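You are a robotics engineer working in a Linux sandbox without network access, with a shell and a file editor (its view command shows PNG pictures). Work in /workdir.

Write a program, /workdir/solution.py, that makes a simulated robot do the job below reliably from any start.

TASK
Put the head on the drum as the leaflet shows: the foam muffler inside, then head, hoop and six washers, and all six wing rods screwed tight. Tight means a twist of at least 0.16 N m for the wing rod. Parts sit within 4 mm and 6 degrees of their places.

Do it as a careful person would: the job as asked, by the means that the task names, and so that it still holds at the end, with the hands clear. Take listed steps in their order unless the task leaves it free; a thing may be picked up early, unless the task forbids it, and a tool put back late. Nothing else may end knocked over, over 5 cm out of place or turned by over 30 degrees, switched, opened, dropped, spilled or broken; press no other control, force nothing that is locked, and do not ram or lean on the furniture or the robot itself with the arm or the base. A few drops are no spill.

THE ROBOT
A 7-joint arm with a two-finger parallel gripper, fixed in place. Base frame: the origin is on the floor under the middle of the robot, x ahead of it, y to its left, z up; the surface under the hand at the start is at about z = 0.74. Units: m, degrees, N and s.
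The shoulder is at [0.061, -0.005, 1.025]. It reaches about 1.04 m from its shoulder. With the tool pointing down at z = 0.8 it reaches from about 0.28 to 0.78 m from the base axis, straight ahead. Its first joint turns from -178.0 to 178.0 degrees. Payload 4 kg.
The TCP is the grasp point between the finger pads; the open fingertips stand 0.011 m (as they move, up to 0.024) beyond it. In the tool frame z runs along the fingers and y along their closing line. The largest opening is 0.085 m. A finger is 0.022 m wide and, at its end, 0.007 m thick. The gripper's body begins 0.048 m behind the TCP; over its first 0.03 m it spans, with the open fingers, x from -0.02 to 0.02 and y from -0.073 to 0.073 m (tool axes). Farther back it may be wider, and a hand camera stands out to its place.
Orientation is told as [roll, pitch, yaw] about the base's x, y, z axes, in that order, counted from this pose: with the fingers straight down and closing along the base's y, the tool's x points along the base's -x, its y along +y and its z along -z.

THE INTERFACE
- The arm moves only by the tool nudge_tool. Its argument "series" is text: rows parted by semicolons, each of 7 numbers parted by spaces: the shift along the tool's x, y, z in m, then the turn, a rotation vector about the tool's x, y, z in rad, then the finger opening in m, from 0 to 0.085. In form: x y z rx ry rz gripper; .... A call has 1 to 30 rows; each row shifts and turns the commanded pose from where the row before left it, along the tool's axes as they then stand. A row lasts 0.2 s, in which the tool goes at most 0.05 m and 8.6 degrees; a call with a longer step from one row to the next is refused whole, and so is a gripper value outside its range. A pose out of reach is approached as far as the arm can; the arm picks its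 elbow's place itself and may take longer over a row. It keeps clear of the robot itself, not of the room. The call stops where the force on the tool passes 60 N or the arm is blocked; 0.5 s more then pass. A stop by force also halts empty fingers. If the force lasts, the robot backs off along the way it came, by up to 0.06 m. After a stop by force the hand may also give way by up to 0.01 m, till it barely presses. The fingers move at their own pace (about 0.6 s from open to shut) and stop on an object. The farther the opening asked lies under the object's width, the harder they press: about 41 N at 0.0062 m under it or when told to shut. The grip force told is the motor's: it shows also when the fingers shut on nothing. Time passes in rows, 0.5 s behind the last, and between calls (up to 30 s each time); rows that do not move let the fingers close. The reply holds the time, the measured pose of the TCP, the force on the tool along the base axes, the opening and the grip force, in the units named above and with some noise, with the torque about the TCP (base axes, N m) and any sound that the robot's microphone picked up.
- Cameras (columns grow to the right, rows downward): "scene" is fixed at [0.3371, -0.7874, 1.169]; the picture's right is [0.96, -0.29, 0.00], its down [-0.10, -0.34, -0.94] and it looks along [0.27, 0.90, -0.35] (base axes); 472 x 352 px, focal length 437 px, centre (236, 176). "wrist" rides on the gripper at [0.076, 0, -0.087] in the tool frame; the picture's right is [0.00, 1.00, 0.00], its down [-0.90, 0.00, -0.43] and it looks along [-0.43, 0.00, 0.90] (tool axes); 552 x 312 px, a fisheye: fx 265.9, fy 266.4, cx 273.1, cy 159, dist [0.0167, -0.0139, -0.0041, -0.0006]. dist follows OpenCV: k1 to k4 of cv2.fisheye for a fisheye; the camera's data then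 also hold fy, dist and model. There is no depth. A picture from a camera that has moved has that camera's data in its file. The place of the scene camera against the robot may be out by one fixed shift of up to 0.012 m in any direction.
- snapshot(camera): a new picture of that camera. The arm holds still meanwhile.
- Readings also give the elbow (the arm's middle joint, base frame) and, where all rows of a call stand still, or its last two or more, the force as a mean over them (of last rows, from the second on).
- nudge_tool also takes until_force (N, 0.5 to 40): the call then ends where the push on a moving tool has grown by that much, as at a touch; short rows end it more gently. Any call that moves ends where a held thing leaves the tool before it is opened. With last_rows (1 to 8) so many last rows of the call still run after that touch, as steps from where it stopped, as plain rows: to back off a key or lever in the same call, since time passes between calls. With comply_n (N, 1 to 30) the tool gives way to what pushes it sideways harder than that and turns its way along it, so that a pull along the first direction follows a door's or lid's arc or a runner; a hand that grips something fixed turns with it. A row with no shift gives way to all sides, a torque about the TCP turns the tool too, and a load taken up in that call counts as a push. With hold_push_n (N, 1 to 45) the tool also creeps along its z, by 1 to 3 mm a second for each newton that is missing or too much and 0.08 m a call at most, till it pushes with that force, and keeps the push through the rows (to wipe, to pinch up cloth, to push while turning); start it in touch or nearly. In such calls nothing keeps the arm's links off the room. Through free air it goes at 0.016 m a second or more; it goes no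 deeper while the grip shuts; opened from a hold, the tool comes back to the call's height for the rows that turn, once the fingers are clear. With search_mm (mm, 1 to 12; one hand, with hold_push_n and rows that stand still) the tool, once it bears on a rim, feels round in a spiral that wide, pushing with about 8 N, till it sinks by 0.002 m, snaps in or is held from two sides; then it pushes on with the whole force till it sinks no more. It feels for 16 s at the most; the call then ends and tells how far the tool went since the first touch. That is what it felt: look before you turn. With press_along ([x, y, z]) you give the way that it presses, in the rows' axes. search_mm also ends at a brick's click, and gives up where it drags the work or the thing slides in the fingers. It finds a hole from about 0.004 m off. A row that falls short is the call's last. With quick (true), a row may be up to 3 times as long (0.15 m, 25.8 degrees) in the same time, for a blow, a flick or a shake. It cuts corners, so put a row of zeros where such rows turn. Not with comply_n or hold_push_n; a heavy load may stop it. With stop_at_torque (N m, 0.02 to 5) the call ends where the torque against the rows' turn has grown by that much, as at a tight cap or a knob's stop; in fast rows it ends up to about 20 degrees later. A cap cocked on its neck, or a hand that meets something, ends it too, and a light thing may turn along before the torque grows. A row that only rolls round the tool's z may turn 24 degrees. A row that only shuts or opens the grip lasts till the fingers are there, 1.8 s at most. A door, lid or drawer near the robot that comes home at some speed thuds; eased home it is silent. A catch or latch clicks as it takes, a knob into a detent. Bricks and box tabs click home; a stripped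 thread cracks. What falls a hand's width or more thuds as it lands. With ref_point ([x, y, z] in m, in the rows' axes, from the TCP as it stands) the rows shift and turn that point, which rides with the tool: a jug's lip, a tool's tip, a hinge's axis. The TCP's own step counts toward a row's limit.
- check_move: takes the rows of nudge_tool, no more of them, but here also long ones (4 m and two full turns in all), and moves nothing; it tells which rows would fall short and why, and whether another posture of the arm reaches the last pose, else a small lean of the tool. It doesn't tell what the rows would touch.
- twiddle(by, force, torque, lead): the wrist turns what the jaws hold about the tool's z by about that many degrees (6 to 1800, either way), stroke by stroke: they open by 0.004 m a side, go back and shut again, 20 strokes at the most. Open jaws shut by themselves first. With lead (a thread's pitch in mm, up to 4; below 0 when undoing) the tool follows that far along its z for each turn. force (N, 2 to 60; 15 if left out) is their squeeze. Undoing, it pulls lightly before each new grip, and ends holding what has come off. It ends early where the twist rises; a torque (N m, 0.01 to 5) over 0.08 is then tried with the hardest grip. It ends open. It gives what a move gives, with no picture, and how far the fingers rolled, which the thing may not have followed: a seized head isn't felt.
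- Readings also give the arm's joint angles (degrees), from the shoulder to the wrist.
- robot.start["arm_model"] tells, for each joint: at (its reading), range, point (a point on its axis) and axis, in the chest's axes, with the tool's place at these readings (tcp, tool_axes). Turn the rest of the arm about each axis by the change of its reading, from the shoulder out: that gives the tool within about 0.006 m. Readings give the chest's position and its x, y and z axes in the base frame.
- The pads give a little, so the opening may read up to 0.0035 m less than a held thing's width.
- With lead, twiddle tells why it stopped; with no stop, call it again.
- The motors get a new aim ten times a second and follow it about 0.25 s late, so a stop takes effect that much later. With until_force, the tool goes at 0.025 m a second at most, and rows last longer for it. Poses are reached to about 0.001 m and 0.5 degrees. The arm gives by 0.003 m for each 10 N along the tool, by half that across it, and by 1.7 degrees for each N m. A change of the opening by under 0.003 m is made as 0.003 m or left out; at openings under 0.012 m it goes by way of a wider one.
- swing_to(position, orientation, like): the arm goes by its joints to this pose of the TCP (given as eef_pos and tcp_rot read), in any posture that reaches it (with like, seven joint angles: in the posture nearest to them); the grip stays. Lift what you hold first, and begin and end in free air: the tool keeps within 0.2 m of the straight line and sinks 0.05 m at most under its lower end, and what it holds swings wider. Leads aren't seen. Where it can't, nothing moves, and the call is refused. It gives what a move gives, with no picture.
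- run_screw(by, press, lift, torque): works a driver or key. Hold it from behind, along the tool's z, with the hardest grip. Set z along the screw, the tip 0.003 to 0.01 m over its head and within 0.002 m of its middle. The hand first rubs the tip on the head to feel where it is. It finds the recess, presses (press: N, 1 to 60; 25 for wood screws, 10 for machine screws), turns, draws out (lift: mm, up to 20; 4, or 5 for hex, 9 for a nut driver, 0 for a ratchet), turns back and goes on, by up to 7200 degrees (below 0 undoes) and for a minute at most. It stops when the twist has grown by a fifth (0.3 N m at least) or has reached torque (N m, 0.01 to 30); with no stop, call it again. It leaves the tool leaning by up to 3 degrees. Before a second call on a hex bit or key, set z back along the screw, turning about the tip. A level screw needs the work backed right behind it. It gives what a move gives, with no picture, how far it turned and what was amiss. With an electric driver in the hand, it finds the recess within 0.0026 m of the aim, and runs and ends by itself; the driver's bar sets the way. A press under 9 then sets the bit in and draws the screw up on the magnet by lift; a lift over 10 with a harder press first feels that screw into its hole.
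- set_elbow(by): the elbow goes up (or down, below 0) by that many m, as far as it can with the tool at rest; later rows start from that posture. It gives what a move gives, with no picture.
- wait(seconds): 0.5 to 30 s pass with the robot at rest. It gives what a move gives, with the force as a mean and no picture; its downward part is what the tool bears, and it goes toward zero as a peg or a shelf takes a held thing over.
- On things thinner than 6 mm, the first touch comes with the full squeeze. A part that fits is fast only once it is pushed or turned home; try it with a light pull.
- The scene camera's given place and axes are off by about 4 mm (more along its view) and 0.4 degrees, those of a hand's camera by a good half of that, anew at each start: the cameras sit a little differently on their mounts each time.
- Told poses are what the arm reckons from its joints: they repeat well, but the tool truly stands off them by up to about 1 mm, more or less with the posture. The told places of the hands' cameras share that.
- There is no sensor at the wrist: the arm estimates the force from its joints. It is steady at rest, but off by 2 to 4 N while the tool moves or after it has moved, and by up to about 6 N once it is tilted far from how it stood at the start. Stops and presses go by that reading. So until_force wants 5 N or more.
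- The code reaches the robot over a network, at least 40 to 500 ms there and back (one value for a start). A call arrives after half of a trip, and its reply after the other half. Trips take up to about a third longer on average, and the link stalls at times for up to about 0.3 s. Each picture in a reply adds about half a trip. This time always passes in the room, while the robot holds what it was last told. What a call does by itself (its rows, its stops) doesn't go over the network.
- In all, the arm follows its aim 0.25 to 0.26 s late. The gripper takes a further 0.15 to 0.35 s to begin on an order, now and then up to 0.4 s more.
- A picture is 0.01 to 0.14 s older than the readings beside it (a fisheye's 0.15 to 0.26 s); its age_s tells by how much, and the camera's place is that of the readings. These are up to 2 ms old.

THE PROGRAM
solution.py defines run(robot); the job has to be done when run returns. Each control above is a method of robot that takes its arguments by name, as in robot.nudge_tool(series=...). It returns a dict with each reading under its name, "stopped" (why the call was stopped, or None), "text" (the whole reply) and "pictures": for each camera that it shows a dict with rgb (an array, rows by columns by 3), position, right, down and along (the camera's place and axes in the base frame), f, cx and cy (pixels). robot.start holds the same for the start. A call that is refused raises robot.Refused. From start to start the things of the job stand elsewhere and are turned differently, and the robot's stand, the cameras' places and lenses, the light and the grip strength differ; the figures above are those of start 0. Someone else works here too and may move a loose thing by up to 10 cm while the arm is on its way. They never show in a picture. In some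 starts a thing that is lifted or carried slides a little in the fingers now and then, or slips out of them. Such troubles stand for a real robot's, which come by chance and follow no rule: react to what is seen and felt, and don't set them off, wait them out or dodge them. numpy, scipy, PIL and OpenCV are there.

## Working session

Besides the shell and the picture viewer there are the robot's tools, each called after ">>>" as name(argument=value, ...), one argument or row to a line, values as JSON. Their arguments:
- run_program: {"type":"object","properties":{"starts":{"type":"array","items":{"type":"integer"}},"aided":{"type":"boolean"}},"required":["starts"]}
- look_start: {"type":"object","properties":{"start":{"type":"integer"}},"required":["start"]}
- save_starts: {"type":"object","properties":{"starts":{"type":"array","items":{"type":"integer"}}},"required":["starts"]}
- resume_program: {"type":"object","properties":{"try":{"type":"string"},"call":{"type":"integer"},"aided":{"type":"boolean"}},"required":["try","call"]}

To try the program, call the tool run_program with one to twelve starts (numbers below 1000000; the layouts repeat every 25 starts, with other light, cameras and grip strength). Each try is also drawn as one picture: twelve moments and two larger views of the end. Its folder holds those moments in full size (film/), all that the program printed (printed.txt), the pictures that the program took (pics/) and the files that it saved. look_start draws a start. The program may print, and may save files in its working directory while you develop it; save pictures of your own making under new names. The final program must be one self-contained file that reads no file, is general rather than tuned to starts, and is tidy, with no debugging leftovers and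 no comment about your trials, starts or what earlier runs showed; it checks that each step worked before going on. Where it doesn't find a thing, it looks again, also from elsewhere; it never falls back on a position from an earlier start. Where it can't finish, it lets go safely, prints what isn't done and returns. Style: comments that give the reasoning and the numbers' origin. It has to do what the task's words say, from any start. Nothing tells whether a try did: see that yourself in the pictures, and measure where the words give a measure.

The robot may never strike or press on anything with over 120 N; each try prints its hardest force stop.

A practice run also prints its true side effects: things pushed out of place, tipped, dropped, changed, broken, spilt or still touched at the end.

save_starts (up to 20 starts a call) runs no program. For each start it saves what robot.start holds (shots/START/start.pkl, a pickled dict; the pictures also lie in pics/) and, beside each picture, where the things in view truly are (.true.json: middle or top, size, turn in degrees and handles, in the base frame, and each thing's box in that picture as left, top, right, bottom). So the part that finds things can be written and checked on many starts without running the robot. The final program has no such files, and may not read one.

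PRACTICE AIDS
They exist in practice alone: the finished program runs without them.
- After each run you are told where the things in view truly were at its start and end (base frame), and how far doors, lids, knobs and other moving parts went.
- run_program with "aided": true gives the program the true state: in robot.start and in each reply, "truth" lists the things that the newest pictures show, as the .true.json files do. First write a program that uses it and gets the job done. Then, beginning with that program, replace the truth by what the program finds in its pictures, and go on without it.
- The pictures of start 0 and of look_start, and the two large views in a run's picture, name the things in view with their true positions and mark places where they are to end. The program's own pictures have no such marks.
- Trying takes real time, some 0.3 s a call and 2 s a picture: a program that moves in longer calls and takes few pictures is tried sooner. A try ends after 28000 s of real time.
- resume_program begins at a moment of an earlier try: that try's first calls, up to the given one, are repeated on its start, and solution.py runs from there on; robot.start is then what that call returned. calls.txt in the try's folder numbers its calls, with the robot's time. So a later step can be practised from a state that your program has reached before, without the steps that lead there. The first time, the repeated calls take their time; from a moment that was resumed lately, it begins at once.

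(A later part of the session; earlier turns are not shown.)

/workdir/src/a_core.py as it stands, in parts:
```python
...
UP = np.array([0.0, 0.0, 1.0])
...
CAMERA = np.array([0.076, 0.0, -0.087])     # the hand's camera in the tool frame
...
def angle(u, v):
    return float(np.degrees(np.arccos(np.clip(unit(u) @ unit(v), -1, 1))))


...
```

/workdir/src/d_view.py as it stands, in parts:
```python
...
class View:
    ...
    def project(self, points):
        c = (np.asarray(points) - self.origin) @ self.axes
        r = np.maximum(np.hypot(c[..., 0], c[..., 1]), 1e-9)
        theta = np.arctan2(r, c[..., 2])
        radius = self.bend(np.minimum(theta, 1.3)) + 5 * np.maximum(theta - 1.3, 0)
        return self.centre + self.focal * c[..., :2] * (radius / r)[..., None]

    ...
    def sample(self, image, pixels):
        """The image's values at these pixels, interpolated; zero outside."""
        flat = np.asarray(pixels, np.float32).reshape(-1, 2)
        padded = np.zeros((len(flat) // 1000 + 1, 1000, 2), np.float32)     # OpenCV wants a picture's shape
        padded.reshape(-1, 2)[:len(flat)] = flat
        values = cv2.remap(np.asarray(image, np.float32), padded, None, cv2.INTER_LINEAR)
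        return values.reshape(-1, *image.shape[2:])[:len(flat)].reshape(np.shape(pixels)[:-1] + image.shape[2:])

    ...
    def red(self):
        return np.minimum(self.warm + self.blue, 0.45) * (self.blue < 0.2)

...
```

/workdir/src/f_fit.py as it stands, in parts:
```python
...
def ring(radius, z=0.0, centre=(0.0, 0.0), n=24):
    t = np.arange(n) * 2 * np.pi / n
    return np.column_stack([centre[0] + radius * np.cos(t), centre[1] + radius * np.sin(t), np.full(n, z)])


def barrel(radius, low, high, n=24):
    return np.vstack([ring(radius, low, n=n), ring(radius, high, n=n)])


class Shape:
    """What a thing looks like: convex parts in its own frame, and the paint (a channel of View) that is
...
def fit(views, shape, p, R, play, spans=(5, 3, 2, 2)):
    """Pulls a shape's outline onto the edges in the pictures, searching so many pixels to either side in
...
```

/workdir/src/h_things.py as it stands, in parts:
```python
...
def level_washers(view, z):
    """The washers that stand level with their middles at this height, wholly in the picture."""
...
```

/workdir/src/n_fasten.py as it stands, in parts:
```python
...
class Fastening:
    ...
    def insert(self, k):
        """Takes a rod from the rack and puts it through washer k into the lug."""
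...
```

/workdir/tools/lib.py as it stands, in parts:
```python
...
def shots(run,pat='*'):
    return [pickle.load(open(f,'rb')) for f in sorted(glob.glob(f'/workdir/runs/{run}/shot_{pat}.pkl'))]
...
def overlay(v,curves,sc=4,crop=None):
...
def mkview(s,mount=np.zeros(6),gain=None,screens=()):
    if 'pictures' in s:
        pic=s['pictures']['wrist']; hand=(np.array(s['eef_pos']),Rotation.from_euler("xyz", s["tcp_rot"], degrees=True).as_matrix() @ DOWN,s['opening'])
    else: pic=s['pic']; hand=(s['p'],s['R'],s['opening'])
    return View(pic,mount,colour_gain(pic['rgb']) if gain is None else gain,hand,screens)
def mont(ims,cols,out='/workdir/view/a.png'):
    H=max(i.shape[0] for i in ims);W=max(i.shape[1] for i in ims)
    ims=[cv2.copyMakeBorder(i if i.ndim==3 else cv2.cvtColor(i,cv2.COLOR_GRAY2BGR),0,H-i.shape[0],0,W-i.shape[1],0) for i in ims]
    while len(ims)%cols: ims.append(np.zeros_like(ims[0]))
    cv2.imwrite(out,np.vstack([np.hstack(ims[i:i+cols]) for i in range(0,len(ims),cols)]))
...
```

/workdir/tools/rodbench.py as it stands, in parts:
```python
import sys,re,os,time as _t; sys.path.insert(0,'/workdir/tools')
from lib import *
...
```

```bash
cd /workdir; for d in 102 105 121; do echo == $d; grep -h "^  ear\|washer down\|in hand.*washer\|rod down" runs/023_start$d/log.txt | sed -E 's/array//g; s/ +/ /g' | cut -c1-170 | head -52; done
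```

```text
== 102
 ear 0 shot 260 share 0.65 true-model [-0.5 -1.5] red 0 washer-ear [] False
 in hand shot 262 washer true-model [ 0.4 -0.4 -0.1] tilt 0/180.0 yaw 12.9
 washer down [ 0.2 -0.4 -0.2] | p [0.7517 0.0632 0.8547] err [ 0.2 -0.4 0.8] F [-0.4 1. 3.8] op 0.0156 10.1 q [ 7 65 7 32 -6 84 -2] t 1896.6 
 ear 0 shot 263 share 0.61 true-model [-0.7 -1.1] red 1 washer-ear [([-0.7, 0. ])] ('true', ([ 0.3, -0.3, 3. ]), 0)
 ear 1 shot 264 share 0.73 true-model [ 0.8 -1.3] red 0 washer-ear [] False
 in hand shot 266 washer true-model [0.5 0.8 1.3] tilt 0/179.9 yaw 17.8
 washer down [ 0.3 0.1 -1.5] | p [0.6881 0.1672 0.8534] err [ 0.3 0.1 -0.5] F [-0.8 1.3 0.8] op 0.0152 9.4 q [13 57 -5 51 4 73 44] t 1931.6 
 ear 1 shot 267 share 0.65 true-model [ 0.7 -1.5] red 1 washer-ear [([ 0.4, -0.6])] ('true', ([ 0.1, -0.3, 3. ]), 0)
 ear 2 shot 268 share 0.68 true-model [ 0.7 -0.1] red 0 washer-ear [] False
 in hand shot 270 washer true-model [ 0. -0.5 -0.1] tilt 0/179.9 yaw -8.4
 washer down [-0.4 0.2 -0.2] | p [0.5666 0.164 0.8547] err [-0.4 0.2 0.8] F [-2.6 0.8 3.7] op 0.0156 11.7 q [ 7 43 -20 83 16 57 91] t 1968.0 
 ear 2 shot 271 share 0.56 true-model [-0.1 -0.4] red 1 washer-ear [([-0.6, -0.7])] ('true', ([-0.7, -0.1, 3. ]), 0)
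 ear 3 shot 272 share 0.62 true-model [0.8 0.5] red 0 washer-ear [] False
 in hand shot 274 washer true-model [ 0.1 -0.6 0.6] tilt 0/179.9 yaw 26.2
 washer down [-0.1 -0. -0.4] | p [0.5082 0.0574 0.8545] err [-0.1 -0. 0.6] F [-0.1 0.6 2.7] op 0.0156 11.4 q [ 13 32 9 102 -6 46 0] t 2002.7 
 ear 3 shot 275 share 0.62 true-model [1. 1.2] red 1 washer-ear [([0.2, 0.3])] ('true', ([1. , 0.3, 3. ]), 0)
 ear 4 shot 276 share 0.74 true-model [-0.5 0.8] red 0 washer-ear [] False
 in hand shot 278 washer true-model [-0.3 -0.9 0.2] tilt 0/179.7 yaw 0.1
 washer down [-0.3 0.3 0.2] | p [ 0.5716 -0.0463 0.8551] err [0. 0. 0.] F [0. 0.4 1.9] op 0.016 11.8 q [-7 39 -3 88 2 53 65] t 2037.1 STOP stopped in row 5: the force on 
 ear 4 shot 279 share 0.59 true-model [-1.3 -1.5] red 1 washer-ear [([-1. , -3.3])] ('true', ([-0.6, -2.7, 3. ]), 0)
 in hand shot 280 washer true-model [ 0. 0.4 -2.2] tilt 1/180.0 yaw -0.8
 washer down [ 0.3 -0.2 5.3] | p [ 0.5729 -0.0445 0.8602] err [0. 0. 0.] F [-2.4 0.4 2.5] op 0.016 11.2 q [-8 38 -4 88 3 54 64] t 2058.8 STOP stopped in row 4: the force 
 ear 4 shot 281 share 0.59 true-model [-1.2 -1.4] red 1 washer-ear [([-1.1, -3.2])] ('true', ([-0.6, -2.5, 3. ]), 0)
 in hand shot 282 washer true-model [ 1.5 0.3 -0.8] tilt 0/179.9 yaw -1.6
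 washer down [0.6 0.1 4.1] | p [ 0.5732 -0.0444 0.859 ] err [0. 0. 0.] F [-2.7 0.2 1.9] op 0.016 11.7 q [-8 39 -5 88 4 54 63] t 2079.6 STOP stopped in row 4: the force on
 ear 4 shot 283 share 0.55 true-model [-1.7 -1.8] red 1 washer-ear [([-1.1, -2.8])] ('true', ([-0.1, -1. , 5. ]), 20)
 in hand shot 284 washer true-model [ 0.4 1.4 -0.1] tilt 20/179.8 yaw -0.5
 washer down [ 0.2 -0.2 2.8] | p [ 0.5733 -0.0442 0.8577] err [0. 0. 0.] F [-1.6 1. 2.9] op 0.016 12.0 q [-9 39 -6 88 4 54 63] t 2100.7 STOP stopped in row 4: the force o
 ear 4 shot 285 share 0.53 true-model [ 0.1 -2.5] red 1 washer-ear [([-1.1, -2.8])] ('true', ([-0.1, -0.7, 6. ]), 38)
 in hand shot 286 washer true-model [1.8 2.6 1.2] tilt 38/179.8 yaw 6.0
 washer down [ 0.4 -0.6 2.6] | p [ 0.5735 -0.0449 0.8575] err [0. 0. 0.] F [-1.8 -0.3 1.7] op 0.016 11.4 q [-10 39 -7 88 5 54 63] t 2121.8 STOP stopped in row 4: the forc
 ear 4 shot 287 share 0.66 true-model [-1.3 -4.6] red 1 washer-ear [([-1. , -3.3])] ('true', ([-0.5, -1.7, 7. ]), 55)
 in hand shot 288 washer true-model [1.4 2.5 1.6] tilt 57/180.0 yaw 11.0
 washer down [ 0.2 -0.2 3.3] | p [ 0.5747 -0.0425 0.8582] err [0. 0. 0.] F [-0.7 0.1 1.4] op 0.0152 11.2 q [-10 39 -8 87 6 54 62] t 2143.3 STOP stopped in row 4: the forc
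== 105
 ear 0 shot 300 share 0.67 true-model [-1.1 -0.1] red 0 washer-ear [] False
 in hand shot 302 washer true-model [ 0.7 0.5 -0.2] tilt 0/179.9 yaw 6.2
 washer down [-0.4 0. -0.2] | p [0.4282 0.5835 0.8547] err [-0.4 0. 0.8] F [1.2 1.6 5.5] op 0.0159 20.8 q [56 65 -8 34 7 82 -8] t 2225.8 
 ear 0 shot 303 share 0.61 true-model [-0.5 -0.4] red 1 washer-ear [([-0.2, -0.1])] ('true', ([0. , 0.2, 3. ]), 0)
 ear 1 shot 304 share 0.82 true-model [-0.1 -1.2] red 0 washer-ear [] False
 in hand shot 306 washer true-model [ 0.1 -0.4 0. ] tilt 0/180.0 yaw 11.3
 washer down [0.2 0.2 0.1] | p [0.3089 0.6016 0.855 ] err [0.2 0.2 1.1] F [0.4 1.5 4.5] op 0.0155 16.9 q [ 60 58 -20 50 18 74 36] t 2260.0 
 ear 1 shot 307 share 0.81 true-model [-0.2 -1.5] red 1 washer-ear [([ 0.4, -0. ])] ('true', ([ 0.1, -0.7, 3. ]), 0)
 ear 2 shot 308 share 0.84 true-model [ 0.4 -2. ] red 0 washer-ear [] False
 in hand shot 310 washer true-model [ 0.1 -0.4 -0.2] tilt 0/179.9 yaw 14.9
 washer down [-0.1 -0.1 -0.2] | p [0.2337 0.5067 0.8547] err [0. 0. 0.] F [0.7 2. 3.6] op 0.0155 16.9 q [ 71 41 1 83 -1 56 101] t 2297.6 STOP stopped in row 5: the force 
 ear 2 shot 311 share 0.86 true-model [ 0.3 -1. ] red 1 washer-ear [([ 0.9, -0.1])] ('true', ([ 0.2, -0.8, 3. ]), 0)
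 ear 3 shot 312 share 0.72 true-model [1.4 0.2] red 0 washer-ear [] False
 in hand shot 314 washer true-model [-0.5 -0.6 0.1] tilt 0/179.9 yaw 19.6
 washer down [ 0.4 0.3 -0.1] | p [0.2785 0.3937 0.8548] err [0. 0. 0.] F [-0.1 2.1 3.4] op 0.0152 16.6 q [ 55 32 -9 102 6 46 -15] t 2334.3 STOP stopped in row 4: the forc
 ear 3 shot 315 share 0.66 true-model [ 0.8 -0.1] red 1 washer-ear [([0.3, 0.1])] ('true', ([0.3, 0.2, 3. ]), 0)
 ear 4 shot 316 share 0.72 true-model [-0.7 0.4] red 0 washer-ear [] False
 in hand shot 318 washer true-model [-0.7 -0.3 1.1] tilt 2/179.9 yaw -7.2
 washer down [-0.2 0.6 -0. ] | p [0.3988 0.376 0.8549] err [0. 0. 0.] F [0.9 2.1 4.4] op 0.0159 21.7 q [ 36 40 -20 90 16 54 51] t 2367.2 STOP stopped in row 4: the force 
 ear 4 shot 319 share 0.72 true-model [-0.6 0.8] red 1 washer-ear [([0.2, 0.6])] ('true', ([0.1, 1. , 3. ]), 0)
 ear 5 shot 320 share 0.73 true-model [-0.7 0.4] red 0 washer-ear [] False
 in hand shot 322 washer true-model [-0.4 0.1 -0.3] tilt 0/179.9 yaw 27.1
 washer down [-0.1 0.3 0.2] | p [0.4734 0.4711 0.8551] err [-0.1 0.3 1.2] F [0.2 0.2 4.1] op 0.0155 21.1 q [ 52 53 8 59 -7 69 -53] t 2401.6 
 ear 5 shot 323 share 0.83 true-model [-0.8 0.4] red 1 washer-ear [([-0.7, 0.5])] ('true', ([-0.6, 0.2, 3. ]), 0)
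 ear 3 shot 324 share 0.72 true-model [ 0.4 -0. ] red 1 washer-ear [([0.1, 0.2])] ('true', ([-0.1, 0.3, 3. ]), 0)
 rod down [-1.1 -0.5 -0.5] | p [0.2771 0.3924 0.8855] err [0. 0. 0.] F [ 0. 2.7 -1.9] op 0.0067 43.5 q [ 55 30 -9 99 5 52 -11] t 2438.4 STOP stopped in row 14: the force 
 ear 0 shot 327 share 0.41 true-model [ 4.2 -2.2] red 1 washer-ear [([ 3.9, -1.7])] ('true', ([ 3.4, -1.9, 3. ]), 0)
 ear 0 shot 330 share 0.74 true-model [-0.3 -1. ] red 1 washer-ear [([-0.6, -0.5])] ('true', ([-1. , -0.7, 3. ]), 0)
 rod down [-0.2 -0.5 -0.6] | p [0.4294 0.5762 0.8847] err [0. 0. 0.] F [ 1.2 -1. 2.3] op 0.007 43.9 q [54 49 -4 64 0 53 12] t 2613.2 STOP stopped in row 14: the force on 
 ear 2 shot 333 share 0.76 true-model [ 0.8 -0.7] red 1 washer-ear [([ 0.7, -0.4])] ('true', ([ 1. , -0.7, 3. ]), 0)
 rod down [-0.3 0.7 -0.2] | p [0.2324 0.5067 0.8851] err [0. 0. 0.] F [2. 2. 1.3] op 0.007 43.0 q [ 79 31 10 100 -7 35 -1] t 2795.1 STOP stopped in row 14: the force on t
 ear 5 shot 336 share 0.85 true-model [-0. 0.1] red 1 washer-ear [([-0.7, 0.2])] ('true', ([-0.2, 0.1, 3. ]), 0)
 rod down [ 0. -0.6 -0.2] | p [0.4725 0.4675 0.8858] err [0. 0. 0.] F [1.4 1.5 0.6] op 0.0067 43.1 q [ 41 52 -18 58 14 72 48] t 3934.2 STOP stopped in row 14: the force o
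 ear 1 shot 507 share 0.81 true-model [-0.8 -1.5] red 1 washer-ear [([ 0.1, -0.1])] ('true', ([-0.4, -1.2, 3. ]), 0)
 rod down [-0.7 -0.1 -0.6] | p [0.3128 0.604 0.8854] err [0. 0. 0.] F [-2.6 2.4 0.2] op 0.0067 43.8 q [ 60 58 -23 46 19 80 2] t 4978.9 STOP stopped in row 14: the force o
 ear 4 shot 663 share 0.83 true-model [-0.4 0.8] red 1 washer-ear [([-0.4, 0.7])] ('true', ([-0.7, 0.5, 3. ]), 0)
== 121
 ear 0 shot 282 share 0.65 true-model [0.2 1.7] red 0 washer-ear [] False
 in hand shot 284 washer true-model [ 0.1 -0.5 0.8] tilt 0/179.8 yaw 1.3
 washer down [ 0.1 0.4 -0.1] | p [0.73 0.1684 0.8548] err [0.1 0.4 0.9] F [ 0.2 0.4 -2.5] op 0.0161 13.6 q [15 64 5 34 -5 82 -6] t 1913.2 
 ear 0 shot 285 share 0.71 true-model [0. 2.2] red 1 washer-ear [([-0.3, 0.2])] ('true', ([-0.1, 0.4, 3. ]), 0)
 ear 1 shot 286 share 0.86 true-model [-0.4 0.7] red 0 washer-ear [] False
 in hand shot 288 washer true-model [-0.3 0.3 -1.2] tilt 2/179.9 yaw 20.2
 washer down [0.6 0.3 1.3] | p [0.6583 0.2659 0.8562] err [0.6 0.3 2.3] F [-2.6 2.3 1.2] op 0.0152 10.7 q [22 57 -7 50 6 73 40] t 1948.0 
 ear 1 shot 289 share 0.76 true-model [-0.7 0.9] red 1 washer-ear [([-0.7, -0.3])] ('true', ([0. , 0.5, 3. ]), 0)
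 ear 2 shot 290 share 0.68 true-model [ 0.2 -0.3] red 0 washer-ear [] False
 in hand shot 292 washer true-model [ 0. -0.1 0.2] tilt 0/179.6 yaw -18.3
 washer down [ 0.5 -0.4 -0. ] | p [0.5374 0.2515 0.8549] err [ 0.5 -0.4 1. ] F [-1.1 1.5 -1.4] op 0.0152 12.2 q [ 15 44 -22 82 18 58 85] t 1984.8 
 ear 2 shot 293 share 0.70 true-model [-0.2 -0.5] red 1 washer-ear [([-0.4, -0.9])] ('true', ([-0.4, -0.1, 3. ]), 0)
 ear 3 shot 294 share 0.70 true-model [2. 0.2] red 0 washer-ear [] False
 in hand shot 296 washer true-model [ 0.2 -0.4 -0.8] tilt 0/179.9 yaw 16.4
 washer down [0.4 0.2 1. ] | p [0.4883 0.1403 0.8559] err [0. 0. 0.] F [-1.5 0.9 -0.2] op 0.0152 11.8 q [ 22 32 6 102 -5 46 -7] t 2020.6 STOP stopped in row 4: the force 
 ear 3 shot 297 share 0.69 true-model [1.4 0.3] red 1 washer-ear [([ 0.2, -0.3])] ('true', ([0.5, 0. , 3. ]), 0)
 ear 4 shot 298 share 0.76 true-model [1.4 1.2] red 0 washer-ear [] False
 in hand shot 300 washer true-model [ 0.1 0.6 -0.8] tilt 2/180.0 yaw 19.5
 washer down [-0.1 -0.3 0.6] | p [0.5602 0.0422 0.8555] err [-0.1 -0.3 1.6] F [-0.7 2.7 0.7] op 0.0152 11.6 q [ 1 38 -5 91 4 52 58] t 2055.9 
 ear 4 shot 301 share 0.52 true-model [ 0.8 -2.1] red 1 washer-ear [([-1.1, -2.9])] ('true', ([-0.9, -1.7, 3. ]), 0)
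 in hand shot 302 washer true-model [-0. 1.1 -3.6] tilt 0/179.9 yaw 18.6
 washer down [-0. 0.2 5.7] | p [0.5609 0.0449 0.8606] err [0. 0. 0.] F [-1.3 0.9 0.3] op 0.0152 12.6 q [ 1 37 -6 90 5 53 57] t 2077.9 STOP stopped in row 4: the force on 
 ear 4 shot 303 share 0.56 true-model [-0.4 -2.3] red 1 washer-ear [([-1. , -2.8])] ('true', ([-0.1, -0.9, 5. ]), 19)
 in hand shot 304 washer true-model [0.6 1.3 0.2] tilt 19/179.6 yaw 17.0
 washer down [ 0.9 -0.4 2.2] | p [0.562 0.0445 0.8571] err [ 0.9 -0.4 3.2] F [-3. 2.8 4. ] op 0.0152 12.4 q [ 0 38 -7 91 6 52 57] t 2099.1 
 ear 4 shot 305 share 0.39 true-model [-1.8 -2. ] red 1 washer-ear [([-2.4, -1.8])] ('true', ([-1.6, 0.4, 6. ]), 33)
 ear 4 shot 308 share 0.85 true-model [1. 0.9] red 1 washer-ear [([0.4, 1.1])] ('true', ([1.3, 3.3, 6. ]), 33)
 ear 5 shot 309 share 0.68 true-model [0.3 1.6] red 0 washer-ear [] False
 in hand shot 311 washer true-model [-1.4 0.9 0.9] tilt 2/179.7 yaw -5.8
 washer down [0.5 0.3 0.3] | p [0.681 0.056 0.8552] err [0.5 0.3 1.3] F [-0.4 2.7 1.3] op 0.0161 12.0 q [ -4 54 -23 59 20 70 110] t 2152.4 
 ear 5 shot 312 share 0.62 true-model [-0.8 0.3] red 1 washer-ear [([-0.3, 0.7])] ('true', ([0.1, 1.2, 3. ]), 0)
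 ear 3 shot 313 share 0.69 true-model [1.5 1.1] red 1 washer-ear [([0.2, 0.2])] ('true', ([0.9, 0.8, 3. ]), 0)
 rod down [0.4 0.2 4.2] | p [0.4867 0.1406 0.8902] err [0. 0. 0.] F [-0.6 1.4 1.7] op 0.0073 24.8 q [ 18 28 1 100 -1 51 14] t 2201.8 STOP stopped in row 13: the force on 
```

```bash
cd /workdir; cat > /tmp/w.py <<'E'
import sys; sys.path.insert(0,'/workdir/tools')
from lib import *
ims=[]
for run,ns in (('023_start102',[276,279,281,283,285,287,272,275]),('023_start121',[298,301,303,305,308,297,286,289]),('023_start105',[300,303,316,319,327,330,312,315])):
    for n in ns:
        s=shots(run,'%03d'%n)[0]; v=mkview(s,s['mount'],s['gain'])
        c=v.project(s['p']-UP*.175-s['R']@([0.015,0,0]-CAMERA))
        im=overlay(v,[],3,(c[0],c[1],76,76)); cv2.putText(im,str(n),(2,12),0,.45,(255,255,255)); ims.append(im)
mont(ims,8)
E
python3 /tmp/w.py
```

```text
(no output)
```

View /workdir/view/a.png

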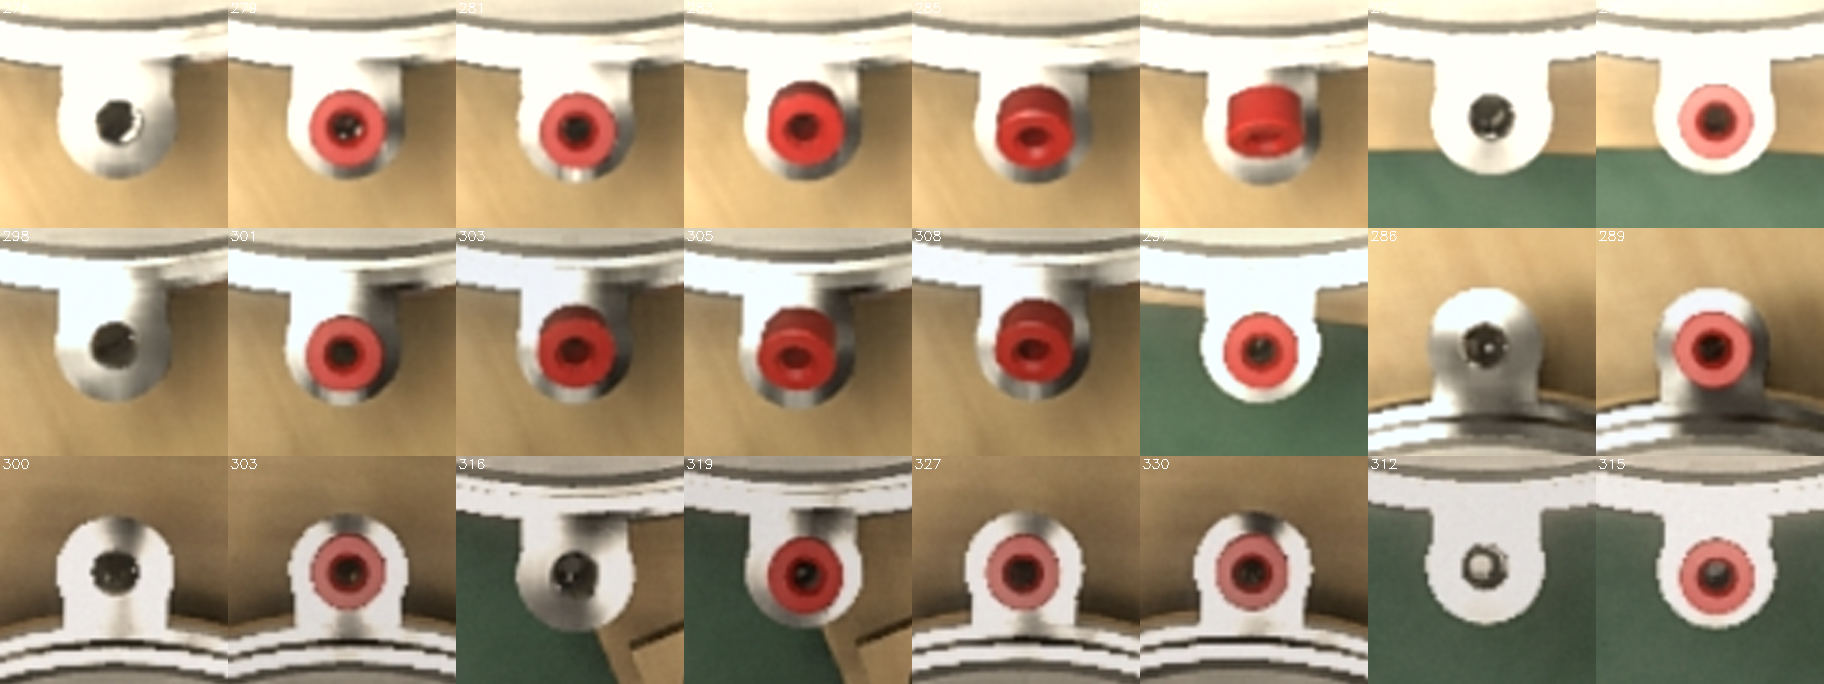

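```bash
cd /workdir; for d in runs/02[0-3]_* runs/01[4-9]_*; do [ -f $d/log.txt ] || continue; echo $(basename $d) $(awk '/ lifted /{n++} /MISHAP/ && (/left the|slipped|leav|no longer/){printf "SLIP@%d(t%s) ", n, $NF} END{print "lifts", n+0}' $d/log.txt); done; grep -h MISHAP runs/02*/log.txt | sed -E 's/ t [0-9.]+$//; s/row [0-9]+/row N/' | cut -c1-150 | sort | uniq -c | sort -rn
```

```text
020_start100 lifts 0
020_start101 lifts 0
020_start102 lifts 0
020_start105 lifts 0
020_start106 lifts 0
020_start108 lifts 0
020_start114 lifts 0
020_start115 lifts 0
020_start116 lifts 0
020_start120 lifts 0
020_start121 lifts 0
020_start124 lifts 0
021_start100 lifts 5
021_start102 lifts 9
021_start105 lifts 4
021_start106 lifts 2
021_start115 lifts 10
021_start121 lifts 9
022_start100 lifts 0
022_start102 lifts 0
023_start100 lifts 1
023_start102 SLIP@6(t630.1) lifts 23
023_start105 lifts 23
023_start106 lifts 1
023_start114 lifts 8
023_start115 lifts 1
023_start121 SLIP@11(t919.0) lifts 22
023_start124 lifts 1
014_start0 lifts 0
014_start25 lifts 0
014_start50 lifts 0
014_start75 lifts 0
015_start0 lifts 0
016_start0 lifts 0
016_start25 lifts 0
016_start50 lifts 0
016_start75 lifts 0
017_start50 lifts 0
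018_start0 lifts 0
019_start0 lifts 0
     27 MISHAP the fingers missed a thing
      6 MISHAP the arm would not swing: it found no way there; nothing moved
      3 MISHAP the move was stopped: stopped in row N: the force on the tool changed by as much as was asked; the commanded pose now lies on the row's line, a
      2 MISHAP the move was stopped: stopped in row N: the held thing left the tool; the commanded pose is now the measured one
```

```bash
cd /workdir; cat > /tmp/w.py <<'E'
import sys; sys.path.insert(0,'/workdir/tools')
from lib import *
import re
BORE=Shape([ring(0.0042,0.0045)],"dark")
for run in ('023_start102','023_start121','023_start105'):
    for l in open(f'/workdir/runs/{run}/log.txt'):
        m=re.match(r'  ear \d shot (\d+).*red 1.*\]\), (\d+)\)',l) or re.match(r'  washer shot (\d+).*tilt (\d+)',l)
        if not m: continue
        n=int(m[1]); s=shots(run,'%03d'%n)[0]; v=mkview(s,s['mount'],s['gain'])
        tgt=s['p']-UP*.175-s['R']@([0.015,0,0]-CAMERA); z=.8325 if tgt[2]>.8 else .7745
        W=level_washers(v,z); w=min(W,key=lambda w:np.linalg.norm(w-tgt))
        px=v.project(w); r=0.008*v.focal[0]/np.linalg.norm(w-v.origin)
        g=np.mgrid[-8:8.1:.25,-8:8.1:.25].reshape(2,-1).T/1000; g=g[np.hypot(*g.T)<.0065]
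        P=w+np.c_[g,0*g[:,0]+.0015]; red=v.sample(v.smooth[...,0],v.project(P)); hi=np.percentile(red,70)
        wt=np.clip(.7*hi-red,0,None); c=(g*wt[:,None]).sum(0)/max(wt.sum(),1e-9)
        p2,R2,sh2=fit([v],Shape([barrel(.008,-.0045,.0045),ring(.008,.0045),ring(.0046,.0045)],None,solid=False),w,np.eye(3),[.002,.002,0,20,20,0],(3,3,2,2,2))
        print(run[-3:],l[2:8],n,'tilt',m[2],'dark off %.2f'%(np.linalg.norm(c)*1000),'min/hi %.2f'%(red.min()/hi),'fit tilt %.0f %.2f'%(angle(R2[:,2],UP),sh2))
E
python3 /tmp/w.py
```

```text
102 washer 261 tilt 0 dark off 0.33 min/hi 0.02 fit tilt 7 0.80
102 ear 0  263 tilt 0 dark off 0.30 min/hi 0.19 fit tilt 3 0.83
102 washer 265 tilt 0 dark off 0.21 min/hi 0.10 fit tilt 2 0.75
102 ear 1  267 tilt 0 dark off 0.18 min/hi 0.19 fit tilt 2 0.88
102 washer 269 tilt 0 dark off 0.20 min/hi 0.11 fit tilt 2 0.83
102 ear 2  271 tilt 0 dark off 0.19 min/hi 0.22 fit tilt 3 0.83
102 washer 273 tilt 0 dark off 0.29 min/hi 0.03 fit tilt 3 0.83
102 ear 3  275 tilt 0 dark off 0.17 min/hi 0.26 fit tilt 4 0.87
102 washer 277 tilt 0 dark off 0.21 min/hi 0.03 fit tilt 1 0.78
102 ear 4  279 tilt 0 dark off 0.61 min/hi 0.24 fit tilt 3 0.94
102 ear 4  281 tilt 0 dark off 0.18 min/hi 0.21 fit tilt 3 0.89
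102 ear 4  283 tilt 20 dark off 0.56 min/hi 0.34 fit tilt 15 0.77
102 ear 4  285 tilt 38 dark off 1.46 min/hi 0.48 fit tilt 9 0.73
102 ear 4  287 tilt 55 dark off 1.94 min/hi 0.65 fit tilt 5 0.72
121 washer 283 tilt 0 dark off 0.12 min/hi 0.05 fit tilt 5 0.71
121 ear 0  285 tilt 0 dark off 0.08 min/hi 0.27 fit tilt 2 0.89
121 washer 287 tilt 0 dark off 0.12 min/hi 0.12 fit tilt 3 0.79
121 ear 1  289 tilt 0 dark off 0.36 min/hi 0.18 fit tilt 0 0.93
121 washer 291 tilt 0 dark off 0.17 min/hi 0.17 fit tilt 2 0.88
121 ear 2  293 tilt 0 dark off 0.06 min/hi 0.25 fit tilt 1 0.91
121 washer 295 tilt 0 dark off 0.19 min/hi 0.12 fit tilt 3 0.80
121 ear 3  297 tilt 0 dark off 0.26 min/hi 0.24 fit tilt 2 0.88
121 washer 299 tilt 0 dark off 0.16 min/hi 0.11 fit tilt 3 0.80
121 ear 4  301 tilt 0 dark off 0.06 min/hi 0.22 fit tilt 2 0.83
121 ear 4  303 tilt 19 dark off 0.26 min/hi 0.35 fit tilt 14 0.75
121 ear 4  305 tilt 33 dark off 1.33 min/hi 0.47 fit tilt 14 0.70
121 ear 4  308 tilt 33 dark off 1.44 min/hi 0.38 fit tilt 16 0.72
121 washer 310 tilt 0 dark off 0.17 min/hi 0.13 fit tilt 3 0.84
121 ear 5  312 tilt 0 dark off 1.08 min/hi 0.31 fit tilt 2 0.91
121 ear 3  313 tilt 0 dark off 0.15 min/hi 0.21 fit tilt 1 0.85
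105 washer 301 tilt 0 dark off 0.39 min/hi 0.03 fit tilt 8 0.84
105 ear 0  303 tilt 0 dark off 0.11 min/hi 0.20 fit tilt 1 0.88
105 washer 305 tilt 0 dark off 0.35 min/hi 0.05 fit tilt 6 0.84
105 ear 1  307 tilt 0 dark off 0.10 min/hi 0.16 fit tilt 2 0.91
105 washer 309 tilt 0 dark off 0.24 min/hi 0.16 fit tilt 3 0.81
105 ear 2  311 tilt 0 dark off 0.16 min/hi 0.14 fit tilt 2 0.90
105 washer 313 tilt 0 dark off 0.19 min/hi 0.04 fit tilt 0 0.85
105 ear 3  315 tilt 0 dark off 0.55 min/hi 0.24 fit tilt 1 1.00
105 washer 317 tilt 0 dark off 0.12 min/hi 0.02 fit tilt 2 0.85
105 ear 4  319 tilt 0 dark off 0.11 min/hi 0.17 fit tilt 1 0.88
105 washer 321 tilt 0 dark off 0.14 min/hi 0.03 fit tilt 3 0.81
105 ear 5  323 tilt 0 dark off 0.15 min/hi 0.24 fit tilt 1 0.84
105 ear 3  324 tilt 0 dark off 0.58 min/hi 0.24 fit tilt 0 1.00
105 ear 0  327 tilt 0 dark off 0.38 min/hi 0.21 fit tilt 1 0.90
105 ear 0  330 tilt 0 dark off 0.38 min/hi 0.20 fit tilt 3 0.89
105 ear 2  333 tilt 0 dark off 0.54 min/hi 0.26 fit tilt 2 0.91
105 ear 5  336 tilt 0 dark off 0.48 min/hi 0.13 fit tilt 3 0.83
105 ear 1  507 tilt 0 dark off 0.57 min/hi 0.16 fit tilt 3 0.83
105 ear 4  663 tilt 0 dark off 0.21 min/hi 0.22 fit tilt 1 0.78
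```

```bash
cd /workdir; for d in 102 105 121; do echo == $d; awk '/===== draw/,/===== washers/' runs/023_start$d/log.txt | grep -v SWING | sed -E 's/ +/ /g' | cut -c1-175; done; head -12 exp/e12.py; grep -n "getcwd\|variant" exp/*.py | head -5
```

```text
== 102
===== draw t 1783.5 cpu 160
 round 0.67 [0.6927 0.0652 0.812 ] 0.11 tilt 0.0
 located shell shot 252 [0.0348 0.0003 0.812 ] true-model [ 0.3 -0.2 0. ] tilt 0/0.0 yaw -0.1 | free 0.67 [ 0.1 -0.1 -0.5] tilt 0.4
draw need 0.06
 down floor 0.0361 off [ 0. 0.0001 -0.0003] | p [0.5655 0.0651 0.8158] err [ 0. 0.1 -0.3] F [-2.1 -0.6 2.6] op 0.0357 0.0 q [ 12 37 6 103 -5 31 -3] t 1804.1 
 shut | p [0.5653 0.0651 0.8157] err [-0.2 0.1 -0.4] F [-1.9 -0.5 2.8] op 0.016 29.4 q [ 12 37 6 103 -5 30 -3] t 1805.4 
 drawn | p [0.5016 0.0582 0.8155] err [ 3.7 0.6 -0.6] F [7.2 0.6 1.7] op 0.016 29.4 q [ 13 31 6 116 -5 22 -3] t 1807.4 
 round 0.71 [0.6297 0.0612 0.812 ] 1.38 tilt 0.0
 located shell shot 254 [-0.0282 -0.0037 0.812 ] true-model [ 0.3 -1.2 0. ] tilt 0/0.0 yaw -0.4 | free 0.71 [ 0. -0.2 -0.5] tilt 0.3
draw need 0.0
===== hoop t 1819.5 cpu 162
 round 0.81 [ 0.6827 -0.2297 0.768 ] 0.2 tilt 0.0
 located hoop shot 256 [ 0.0245 -0.2947 0.768 ] true-model [ 0.3 -0.3 0. ] tilt 0/0.0 yaw -0.2 | free 0.84 [ 0.1 -0. 0.8] tilt 0.2
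hoop miss 298.2
 down floor 0.0140 off [-0.0001 0.0003 0. ] | p [ 0.5921 -0.1776 0.7924] err [-0.1 0.3 0. ] F [-1.6 1.5 0.5] op 0.0243 0.0 q [-21 49 -4 80 4 51 76] t 1839.4 
 shut | p [ 0.5919 -0.1775 0.7928] err [-0.3 0.4 0.4] F [-2.3 2. 2. ] op 0.0027 25.9 q [-21 49 -4 80 4 51 76] t 1840.9 
 lifted | p [ 0.5917 -0.1777 0.9326] err [-0.5 0.2 0.2] F [-0.9 -1.3 -3.9] op 0.003 26.2 q [-22 39 -5 71 3 70 76] t 1844.3 
 in hand shot 257 hoop true-model [-0.3 -0.9 1.6] tilt 1/2.5 yaw 0.4
 in hand share 0.73
 in hand shot 257 hoop true-model [ 0.1 -0.1 -4.3] tilt 1/2.2 yaw 0.7
 hoop down | p [0.6269 0.168 0.8552] err [0. 0. 0.] F [-1.4 1.4 0.2] op 0.0027 25.6 q [20 48 8 68 -8 65 -9] t 1855.4 STOP stopped in row 6: the force on the tool changed by as
 round 0.71 [0.6298 0.0614 0.828 ] 1.62 tilt 0.0
 located hoop shot 259 [-0.0281 -0.0035 0.828 ] true-model [ 0.2 -1.4 0. ] tilt 0/0.0 yaw -0.6 | free 0.73 [ 0.1 -0.2 0.7] tilt 0.3
hoop miss 0.7
===== washers t 1868.6 cpu 163
== 105
===== draw t 2064.8 cpu 222
 round 0.77 [0.4442 0.6071 0.812 ] 44.9 tilt 0.0
 located shell shot 288 [0.0354 0. 0.812 ] true-model [-0.2 -0.1 0. ] tilt 0/0.0 yaw 0.1 | free 0.77 [ 0. 0.1 -0.1] tilt 0.2
draw need 0.14
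 down floor 0.0361 off [-0.0004 0.0004 -0.0004] | p [0.3537 0.5177 0.8157] err [-0.4 0.4 -0.4] F [0.7 1.1 1.8] op 0.0363 0.0 q [ 57 46 -8 83 13 42 -26] t 2095.5 
 shut | p [0.354 0.5173 0.816 ] err [-0.1 -0. -0.1] F [0.8 1.4 1.4] op 0.0159 44.0 q [ 57 46 -8 83 13 42 -26] t 2096.7 
 drawn | p [0.277 0.3949 0.8159] err [ 1.2 3.2 -0.2] F [5. 8.7 1.8] op 0.0159 43.6 q [ 59 32 -6 114 15 24 -32] t 2100.3 
 round 0.87 [0.3574 0.4949 0.812 ] 51.43 tilt 0.0
 located shell shot 290 [-0.1054 -0.0181 0.812 ] true-model [-0.4 0.1 0. ] tilt 0/0.0 yaw -0.4 | free 0.88 [ 0. 0.1 -0.2] tilt 0.2
draw need 0.005
 down floor 0.0501 off [ 0.0001 0.0004 -0.0006] | p [0.2781 0.3958 0.8155] err [ 0.1 0.4 -0.6] F [1.3 1. 0.6] op 0.0363 0.1 q [ 57 32 -8 114 15 25 -25] t 2118.5 
 shut | p [0.2786 0.3955 0.8157] err [ 0.6 0.1 -0.4] F [ 2.8 -1.8 2.1] op 0.0159 44.1 q [ 56 33 -8 113 15 25 -24] t 2119.7 
 drawn | p [0.2733 0.3882 0.8153] err [ 1.9 4. -0.8] F [5.6 7. 2.4] op 0.0159 44.0 q [ 57 32 -7 116 15 22 -25] t 2120.7 
 round 0.89 [0.3522 0.4882 0.812 ] 51.56 tilt 0.0
 located shell shot 292 [-0.1138 -0.0192 0.812 ] true-model [-0.2 -0.2 0. ] tilt 0/0.0 yaw 0.4 | free 0.89 [ 0.1 0.1 -0.1] tilt 0.3
draw need 0.0
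===== hoop t 2130.5 cpu 224
 round 0.89 [0.6458 0.3913 0.768 ] 44.95 tilt 0.0
 located hoop shot 294 [ 0.0256 -0.2952 0.768 ] true-model [ 0.2 -0.3 0. ] tilt 0/0.0 yaw 0.0 | free 0.89 [0. 0.1 0.7] tilt 0.0
hoop miss 322.1
 down floor 0.0140 off [-0.0002 0.0006 0.0013] | p [0.5719 0.4657 0.7937] err [-0.2 0.6 1.3] F [1.4 2. 0.8] op 0.0244 0.2 q [40 68 -8 38 7 75 0] t 2149.9 
 shut | p [0.5718 0.4657 0.7936] err [-0.3 0.6 1.2] F [1.4 2.1 0.7] op 0.003 39.8 q [40 68 -7 38 7 75 0] t 2151.1 
 lifted | p [0.5713 0.4648 0.9327] err [-0.8 -0.3 0.3] F [-0.2 1. -2.3] op 0.0033 39.5 q [41 64 -7 20 6 96 1] t 2154.3 
 in hand shot 295 hoop true-model [ 0.2 -0.5 -0.2] tilt 2/2.3 yaw 0.6
 in hand share 0.75
 in hand shot 295 hoop true-model [ 0.2 -0.4 -5.6] tilt 2/1.7 yaw 0.5
 hoop down | p [0.2689 0.5549 0.8549] err [0. 0. 0.] F [1.4 2.7 3. ] op 0.003 39.3 q [ 64 49 -9 67 6 65 -22] t 2165.7 STOP stopped in row 6: the force on the tool changed by a
 round 0.84 [0.3532 0.4878 0.828 ] 51.99 tilt 0.0
 located hoop shot 297 [-0.1133 -0.0202 0.828 ] true-model [0.8 0.2 0. ] tilt 0/0.0 yaw 0.0 | free 0.86 [0.2 0.1 0.8] tilt 0.0
hoop miss 2.0
 down floor 0.0711 off [ 0.0004 0.0001 -0.0002] | p [0.2714 0.5521 0.8582] err [ 0.4 0.1 -0.2] F [2.6 2.6 4.2] op 0.0241 0.0 q [ 64 48 -11 69 9 64 -23] t 2185.7 
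 shut | p [0.2713 0.5521 0.8584] err [0.3 0.1 0. ] F [2.5 2.6 4.2] op 0.003 39.1 q [ 64 48 -11 69 9 64 -23] t 2187.1 
 round 0.87 [0.3534 0.4881 0.828 ] 51.69 tilt 0.0
 located hoop shot 299 [-0.113 -0.0202 0.828 ] true-model [-0.4 -0.1 0. ] tilt 0/0.0 yaw 0.3 | free 0.87 [0.2 0.1 0.8] tilt 0.1
hoop miss 1.5
===== washers t 2198.5 cpu 226
== 121
===== draw t 1708.4 cpu 173
 round 0.76 [0.6928 0.1647 0.812 ] -0.17 tilt 0.0
 located shell shot 266 [0.0366 0.0007 0.812 ] true-model [0.2 0.3 0. ] tilt 0/0.0 yaw 0.2 | free 0.76 [ 0. -0. -0.4] tilt 0.2
draw need 0.075
 down floor 0.0361 off [-0.0003 0.0003 0. ] | p [0.5652 0.1654 0.8161] err [-0.3 0.3 0. ] F [-2.9 2.5 -0.3] op 0.0361 0.0 q [ 24 39 7 98 -2 34 -18] t 1741.5 
 shut | p [0.5655 0.1651 0.8164] err [-0. 0. 0.3] F [-2.9 1.5 -0.2] op 0.0161 25.0 q [ 24 39 7 98 -2 34 -18] t 1742.7 
 drawn | p [0.4898 0.1452 0.8164] err [4.5 1.5 0.3] F [ 5.1 2.2 -0.2] op 0.0161 24.9 q [ 26 32 8 114 -2 24 -19] t 1745.1 
 round 0.77 [0.6172 0.1566 0.812 ] 5.46 tilt 0.0
 located shell shot 268 [-0.039 -0.0075 0.812 ] true-model [0.8 0.4 0. ] tilt 0/0.0 yaw 0.5 | free 0.75 [-0. -0.1 -0.5] tilt 0.3
draw need 0.005
 down floor 0.0365 off [-0.0002 0.0001 -0.0001] | p [0.4903 0.1445 0.816 ] err [-0.2 0.1 -0.1] F [-4.1 0.9 0.2] op 0.0363 0.0 q [ 25 32 7 114 -4 25 -10] t 1763.4 
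 shut | p [0.4902 0.1446 0.8162] err [-0.3 0.2 0.1] F [-4.5 1.2 0.2] op 0.0161 24.7 q [ 26 32 8 114 -4 24 -11] t 1764.7 
 drawn | p [0.4822 0.1414 0.8158] err [ 4.2 0.6 -0.3] F [ 3.9 3.5 -0.1] op 0.0161 24.9 q [ 26 31 8 116 -3 22 -11] t 1765.7 
 round 0.78 [0.6095 0.155 0.812 ] 6.19 tilt 0.0
 located shell shot 270 [-0.0466 -0.009 0.812 ] true-model [ 0.5 -0. 0. ] tilt 0/0.0 yaw -0.2 | free 0.78 [ 0.1 0. -0.5] tilt 0.4
draw need 0.0
===== hoop t 1775.9 cpu 175
 round 0.84 [ 0.6825 -0.1306 0.768 ] -0.07 tilt 0.0
 located hoop shot 272 [ 0.0267 -0.2946 0.768 ] true-model [0.5 0.6 0. ] tilt 0/0.0 yaw 0.1 | free 0.82 [0.1 0.3 0.4] tilt 0.4
hoop miss 307.8
 down floor 0.0140 off [-0.0005 0.0008 -0.0001] | p [ 0.6822 -0.0255 0.7923] err [-0.5 0.8 -0.1] F [ 0. 2.6 -0.4] op 0.0244 0.1 q [ 3 56 12 64 -11 61 10] t 1794.2 
 shut | p [ 0.6828 -0.0262 0.7924] err [0.1 0.1 0. ] F [ 0.6 3.7 -1.2] op 0.0029 20.9 q [ 3 56 12 64 -11 61 10] t 1795.7 
 lifted | p [ 0.6823 -0.0262 0.932 ] err [-0.4 0.1 -0.4] F [ 0.4 1.3 -5.2] op 0.0048 22.8 q [ 2 48 12 54 -10 79 8] t 1798.9 
 in hand shot 273 hoop true-model [ -2.1 0.6 -14.6] tilt 10/2.4 yaw -0.1
 in hand share 0.58
 in hand shot 273 hoop true-model [ -1.3 -0.6 -14.5] tilt 10/3.3 yaw -0.4
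 hoop down | p [0.5122 0.1984 0.8543] err [0. 0. 0.] F [-1.9 1.1 -1.3] op 0.0029 20.9 q [22 37 -3 92 4 51 39] t 1811.3 STOP stopped in row 7: the force on the tool changed by 
 round 0.77 [0.6101 0.1529 0.828 ] 5.6 tilt 0.0
 located hoop shot 275 [-0.0461 -0.0112 0.828 ] true-model [0.9 0.1 0. ] tilt 0/0.0 yaw 0.4 | free 0.75 [0.4 0.2 0.8] tilt 0.2
hoop miss 3.4
 down floor 0.0800 off [-0.0001 -0.0005 -0.0006] | p [0.5998 0.2562 0.8578] err [-0.1 -0.5 -0.6] F [-2.1 2.6 -1.9] op 0.0244 0.1 q [ 29 48 8 68 -7 64 -15] t 1831.9 
 shut | p [0.5994 0.2576 0.8579] err [-0.5 0.9 -0.5] F [-1.9 4.9 -1. ] op 0.0029 20.4 q [ 29 48 8 68 -7 64 -15] t 1833.1 
 round 0.74 [0.6081 0.1543 0.828 ] 5.38 tilt 0.0
 located hoop shot 277 [-0.048 -0.0098 0.828 ] true-model [0.9 0.7 0. ] tilt 0/0.0 yaw -0.4 | free 0.74 [0.2 0.1 0.9] tilt 0.1
hoop miss 3.3
 down floor 0.0800 off [ 0.0002 -0.0002 -0.0004] | p [0.5985 0.258 0.858 ] err [ 0.2 -0.2 -0.4] F [-1.5 0.1 -0.4] op 0.0235 0.0 q [ 29 48 7 68 -6 64 -16] t 1853.9 
 shut | p [0.5985 0.2582 0.8582] err [ 0.2 0. -0.2] F [-1.4 0.9 0.2] op 0.0029 20.2 q [ 29 48 7 68 -6 64 -16] t 1855.1 
 round 0.72 [0.6082 0.1532 0.828 ] 5.4 tilt 0.0
 located hoop shot 279 [-0.0479 -0.0109 0.828 ] true-model [0.8 0.8 0. ] tilt 0/0.0 yaw 0.6 | free 0.73 [0.2 0.2 0.7] tilt 0.1
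hoop miss 3.9
 down floor 0.0800 off [ 0.0002 0.0001 -0.0005] | p [0.6182 0.0494 0.8579] err [ 0.2 0.1 -0.5] F [-1.1 2.1 -1.2] op 0.024 0.1 q [ 9 44 8 77 -6 59 5] t 1874.1 
 shut | p [0.6181 0.0495 0.8578] err [ 0.1 0.2 -0.6] F [-0.9 2.3 -1.3] op 0.0029 20.9 q [ 9 44 8 77 -6 59 4] t 1875.3 
 round 0.77 [0.6092 0.1541 0.828 ] 6.4 tilt 0.0
 located hoop shot 281 [-0.0469 -0.01 0.828 ] true-model [0.8 0.9 0. ] tilt 0/0.0 yaw 0.6 | free 0.77 [0.2 0. 0.8] tilt 0.1
hoop miss 1.4
===== washers t 1886.1 cpu 178
def run(robot):
    fix(robot); a=Arm(robot); k=variant('e12'); depth,back,flat=[(0.016,0.002,1),(0.016,0.003,0),(0.021,0.002,1),(0.021,0.003,0)][k%4]; LOG('VAR',depth,back,flat)
    S=solids0(); M=np.array([0.507,-0.07,0.783])
    for op,z in [(0.048,0.783),(0.044,0.783),(0.040,0.783),(0.046,0.773)]:
        R=tool(200); M=at(M,z); a.grip=0.08
        a.travel(M+UP*0.07,R,S); a.move(M); a.set_grip(op); o=(a.opening,a.reply['grasp_force'])
        a.shift(UP*0.03); a.follow([(a.aim_p+[-0.1,0,0],R),(a.aim_p,R)]); t=[t for t in snap(a)['truth'] if 'muff' in t['name']][0]
        LOG('muff',op,z,o,(a.opening,a.reply['grasp_force']),np.array(t['centre'])-a.p,t['tilt'],a.stopped)
        a.move(M+UP*0.001); a.set_grip(0.08); a.shift(UP*0.07)
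    D=at(quick_head(a),0); S=solids0(D)
    az=150; W=H0+0.1043*heading(az); R=tool(az+90,0,0); a.grip=0.024
    p=at(W,0.784-depth+tip_reach(0.003))
exp/dev.py:19:def variant(tag):
exp/e10.py:2:    fix(robot); a=Arm(robot); k=variant('e10'); depth,tilt=[(0.012,4),(0.015,4),(0.018,3),(0.022,3)][k%4]; LOG('VAR',depth,tilt)
exp/e12.py:2:    fix(robot); a=Arm(robot); k=variant('e12'); depth,back,flat=[(0.016,0.002,1),(0.016,0.003,0),(0.021,0.002,1),(0.021,0.003,0)][k%4]; LOG('VAR',depth,back,flat)
exp/e7.py:3:    k=variant('e7')
exp/e8.py:3:    k=variant('e8'); tilt,az2,over=[(7,30,0.003),(10,30,0.003),(5,30,0.003),(7,-30,0.005)][k%4]; print('VAR',tilt,az2,over)
```

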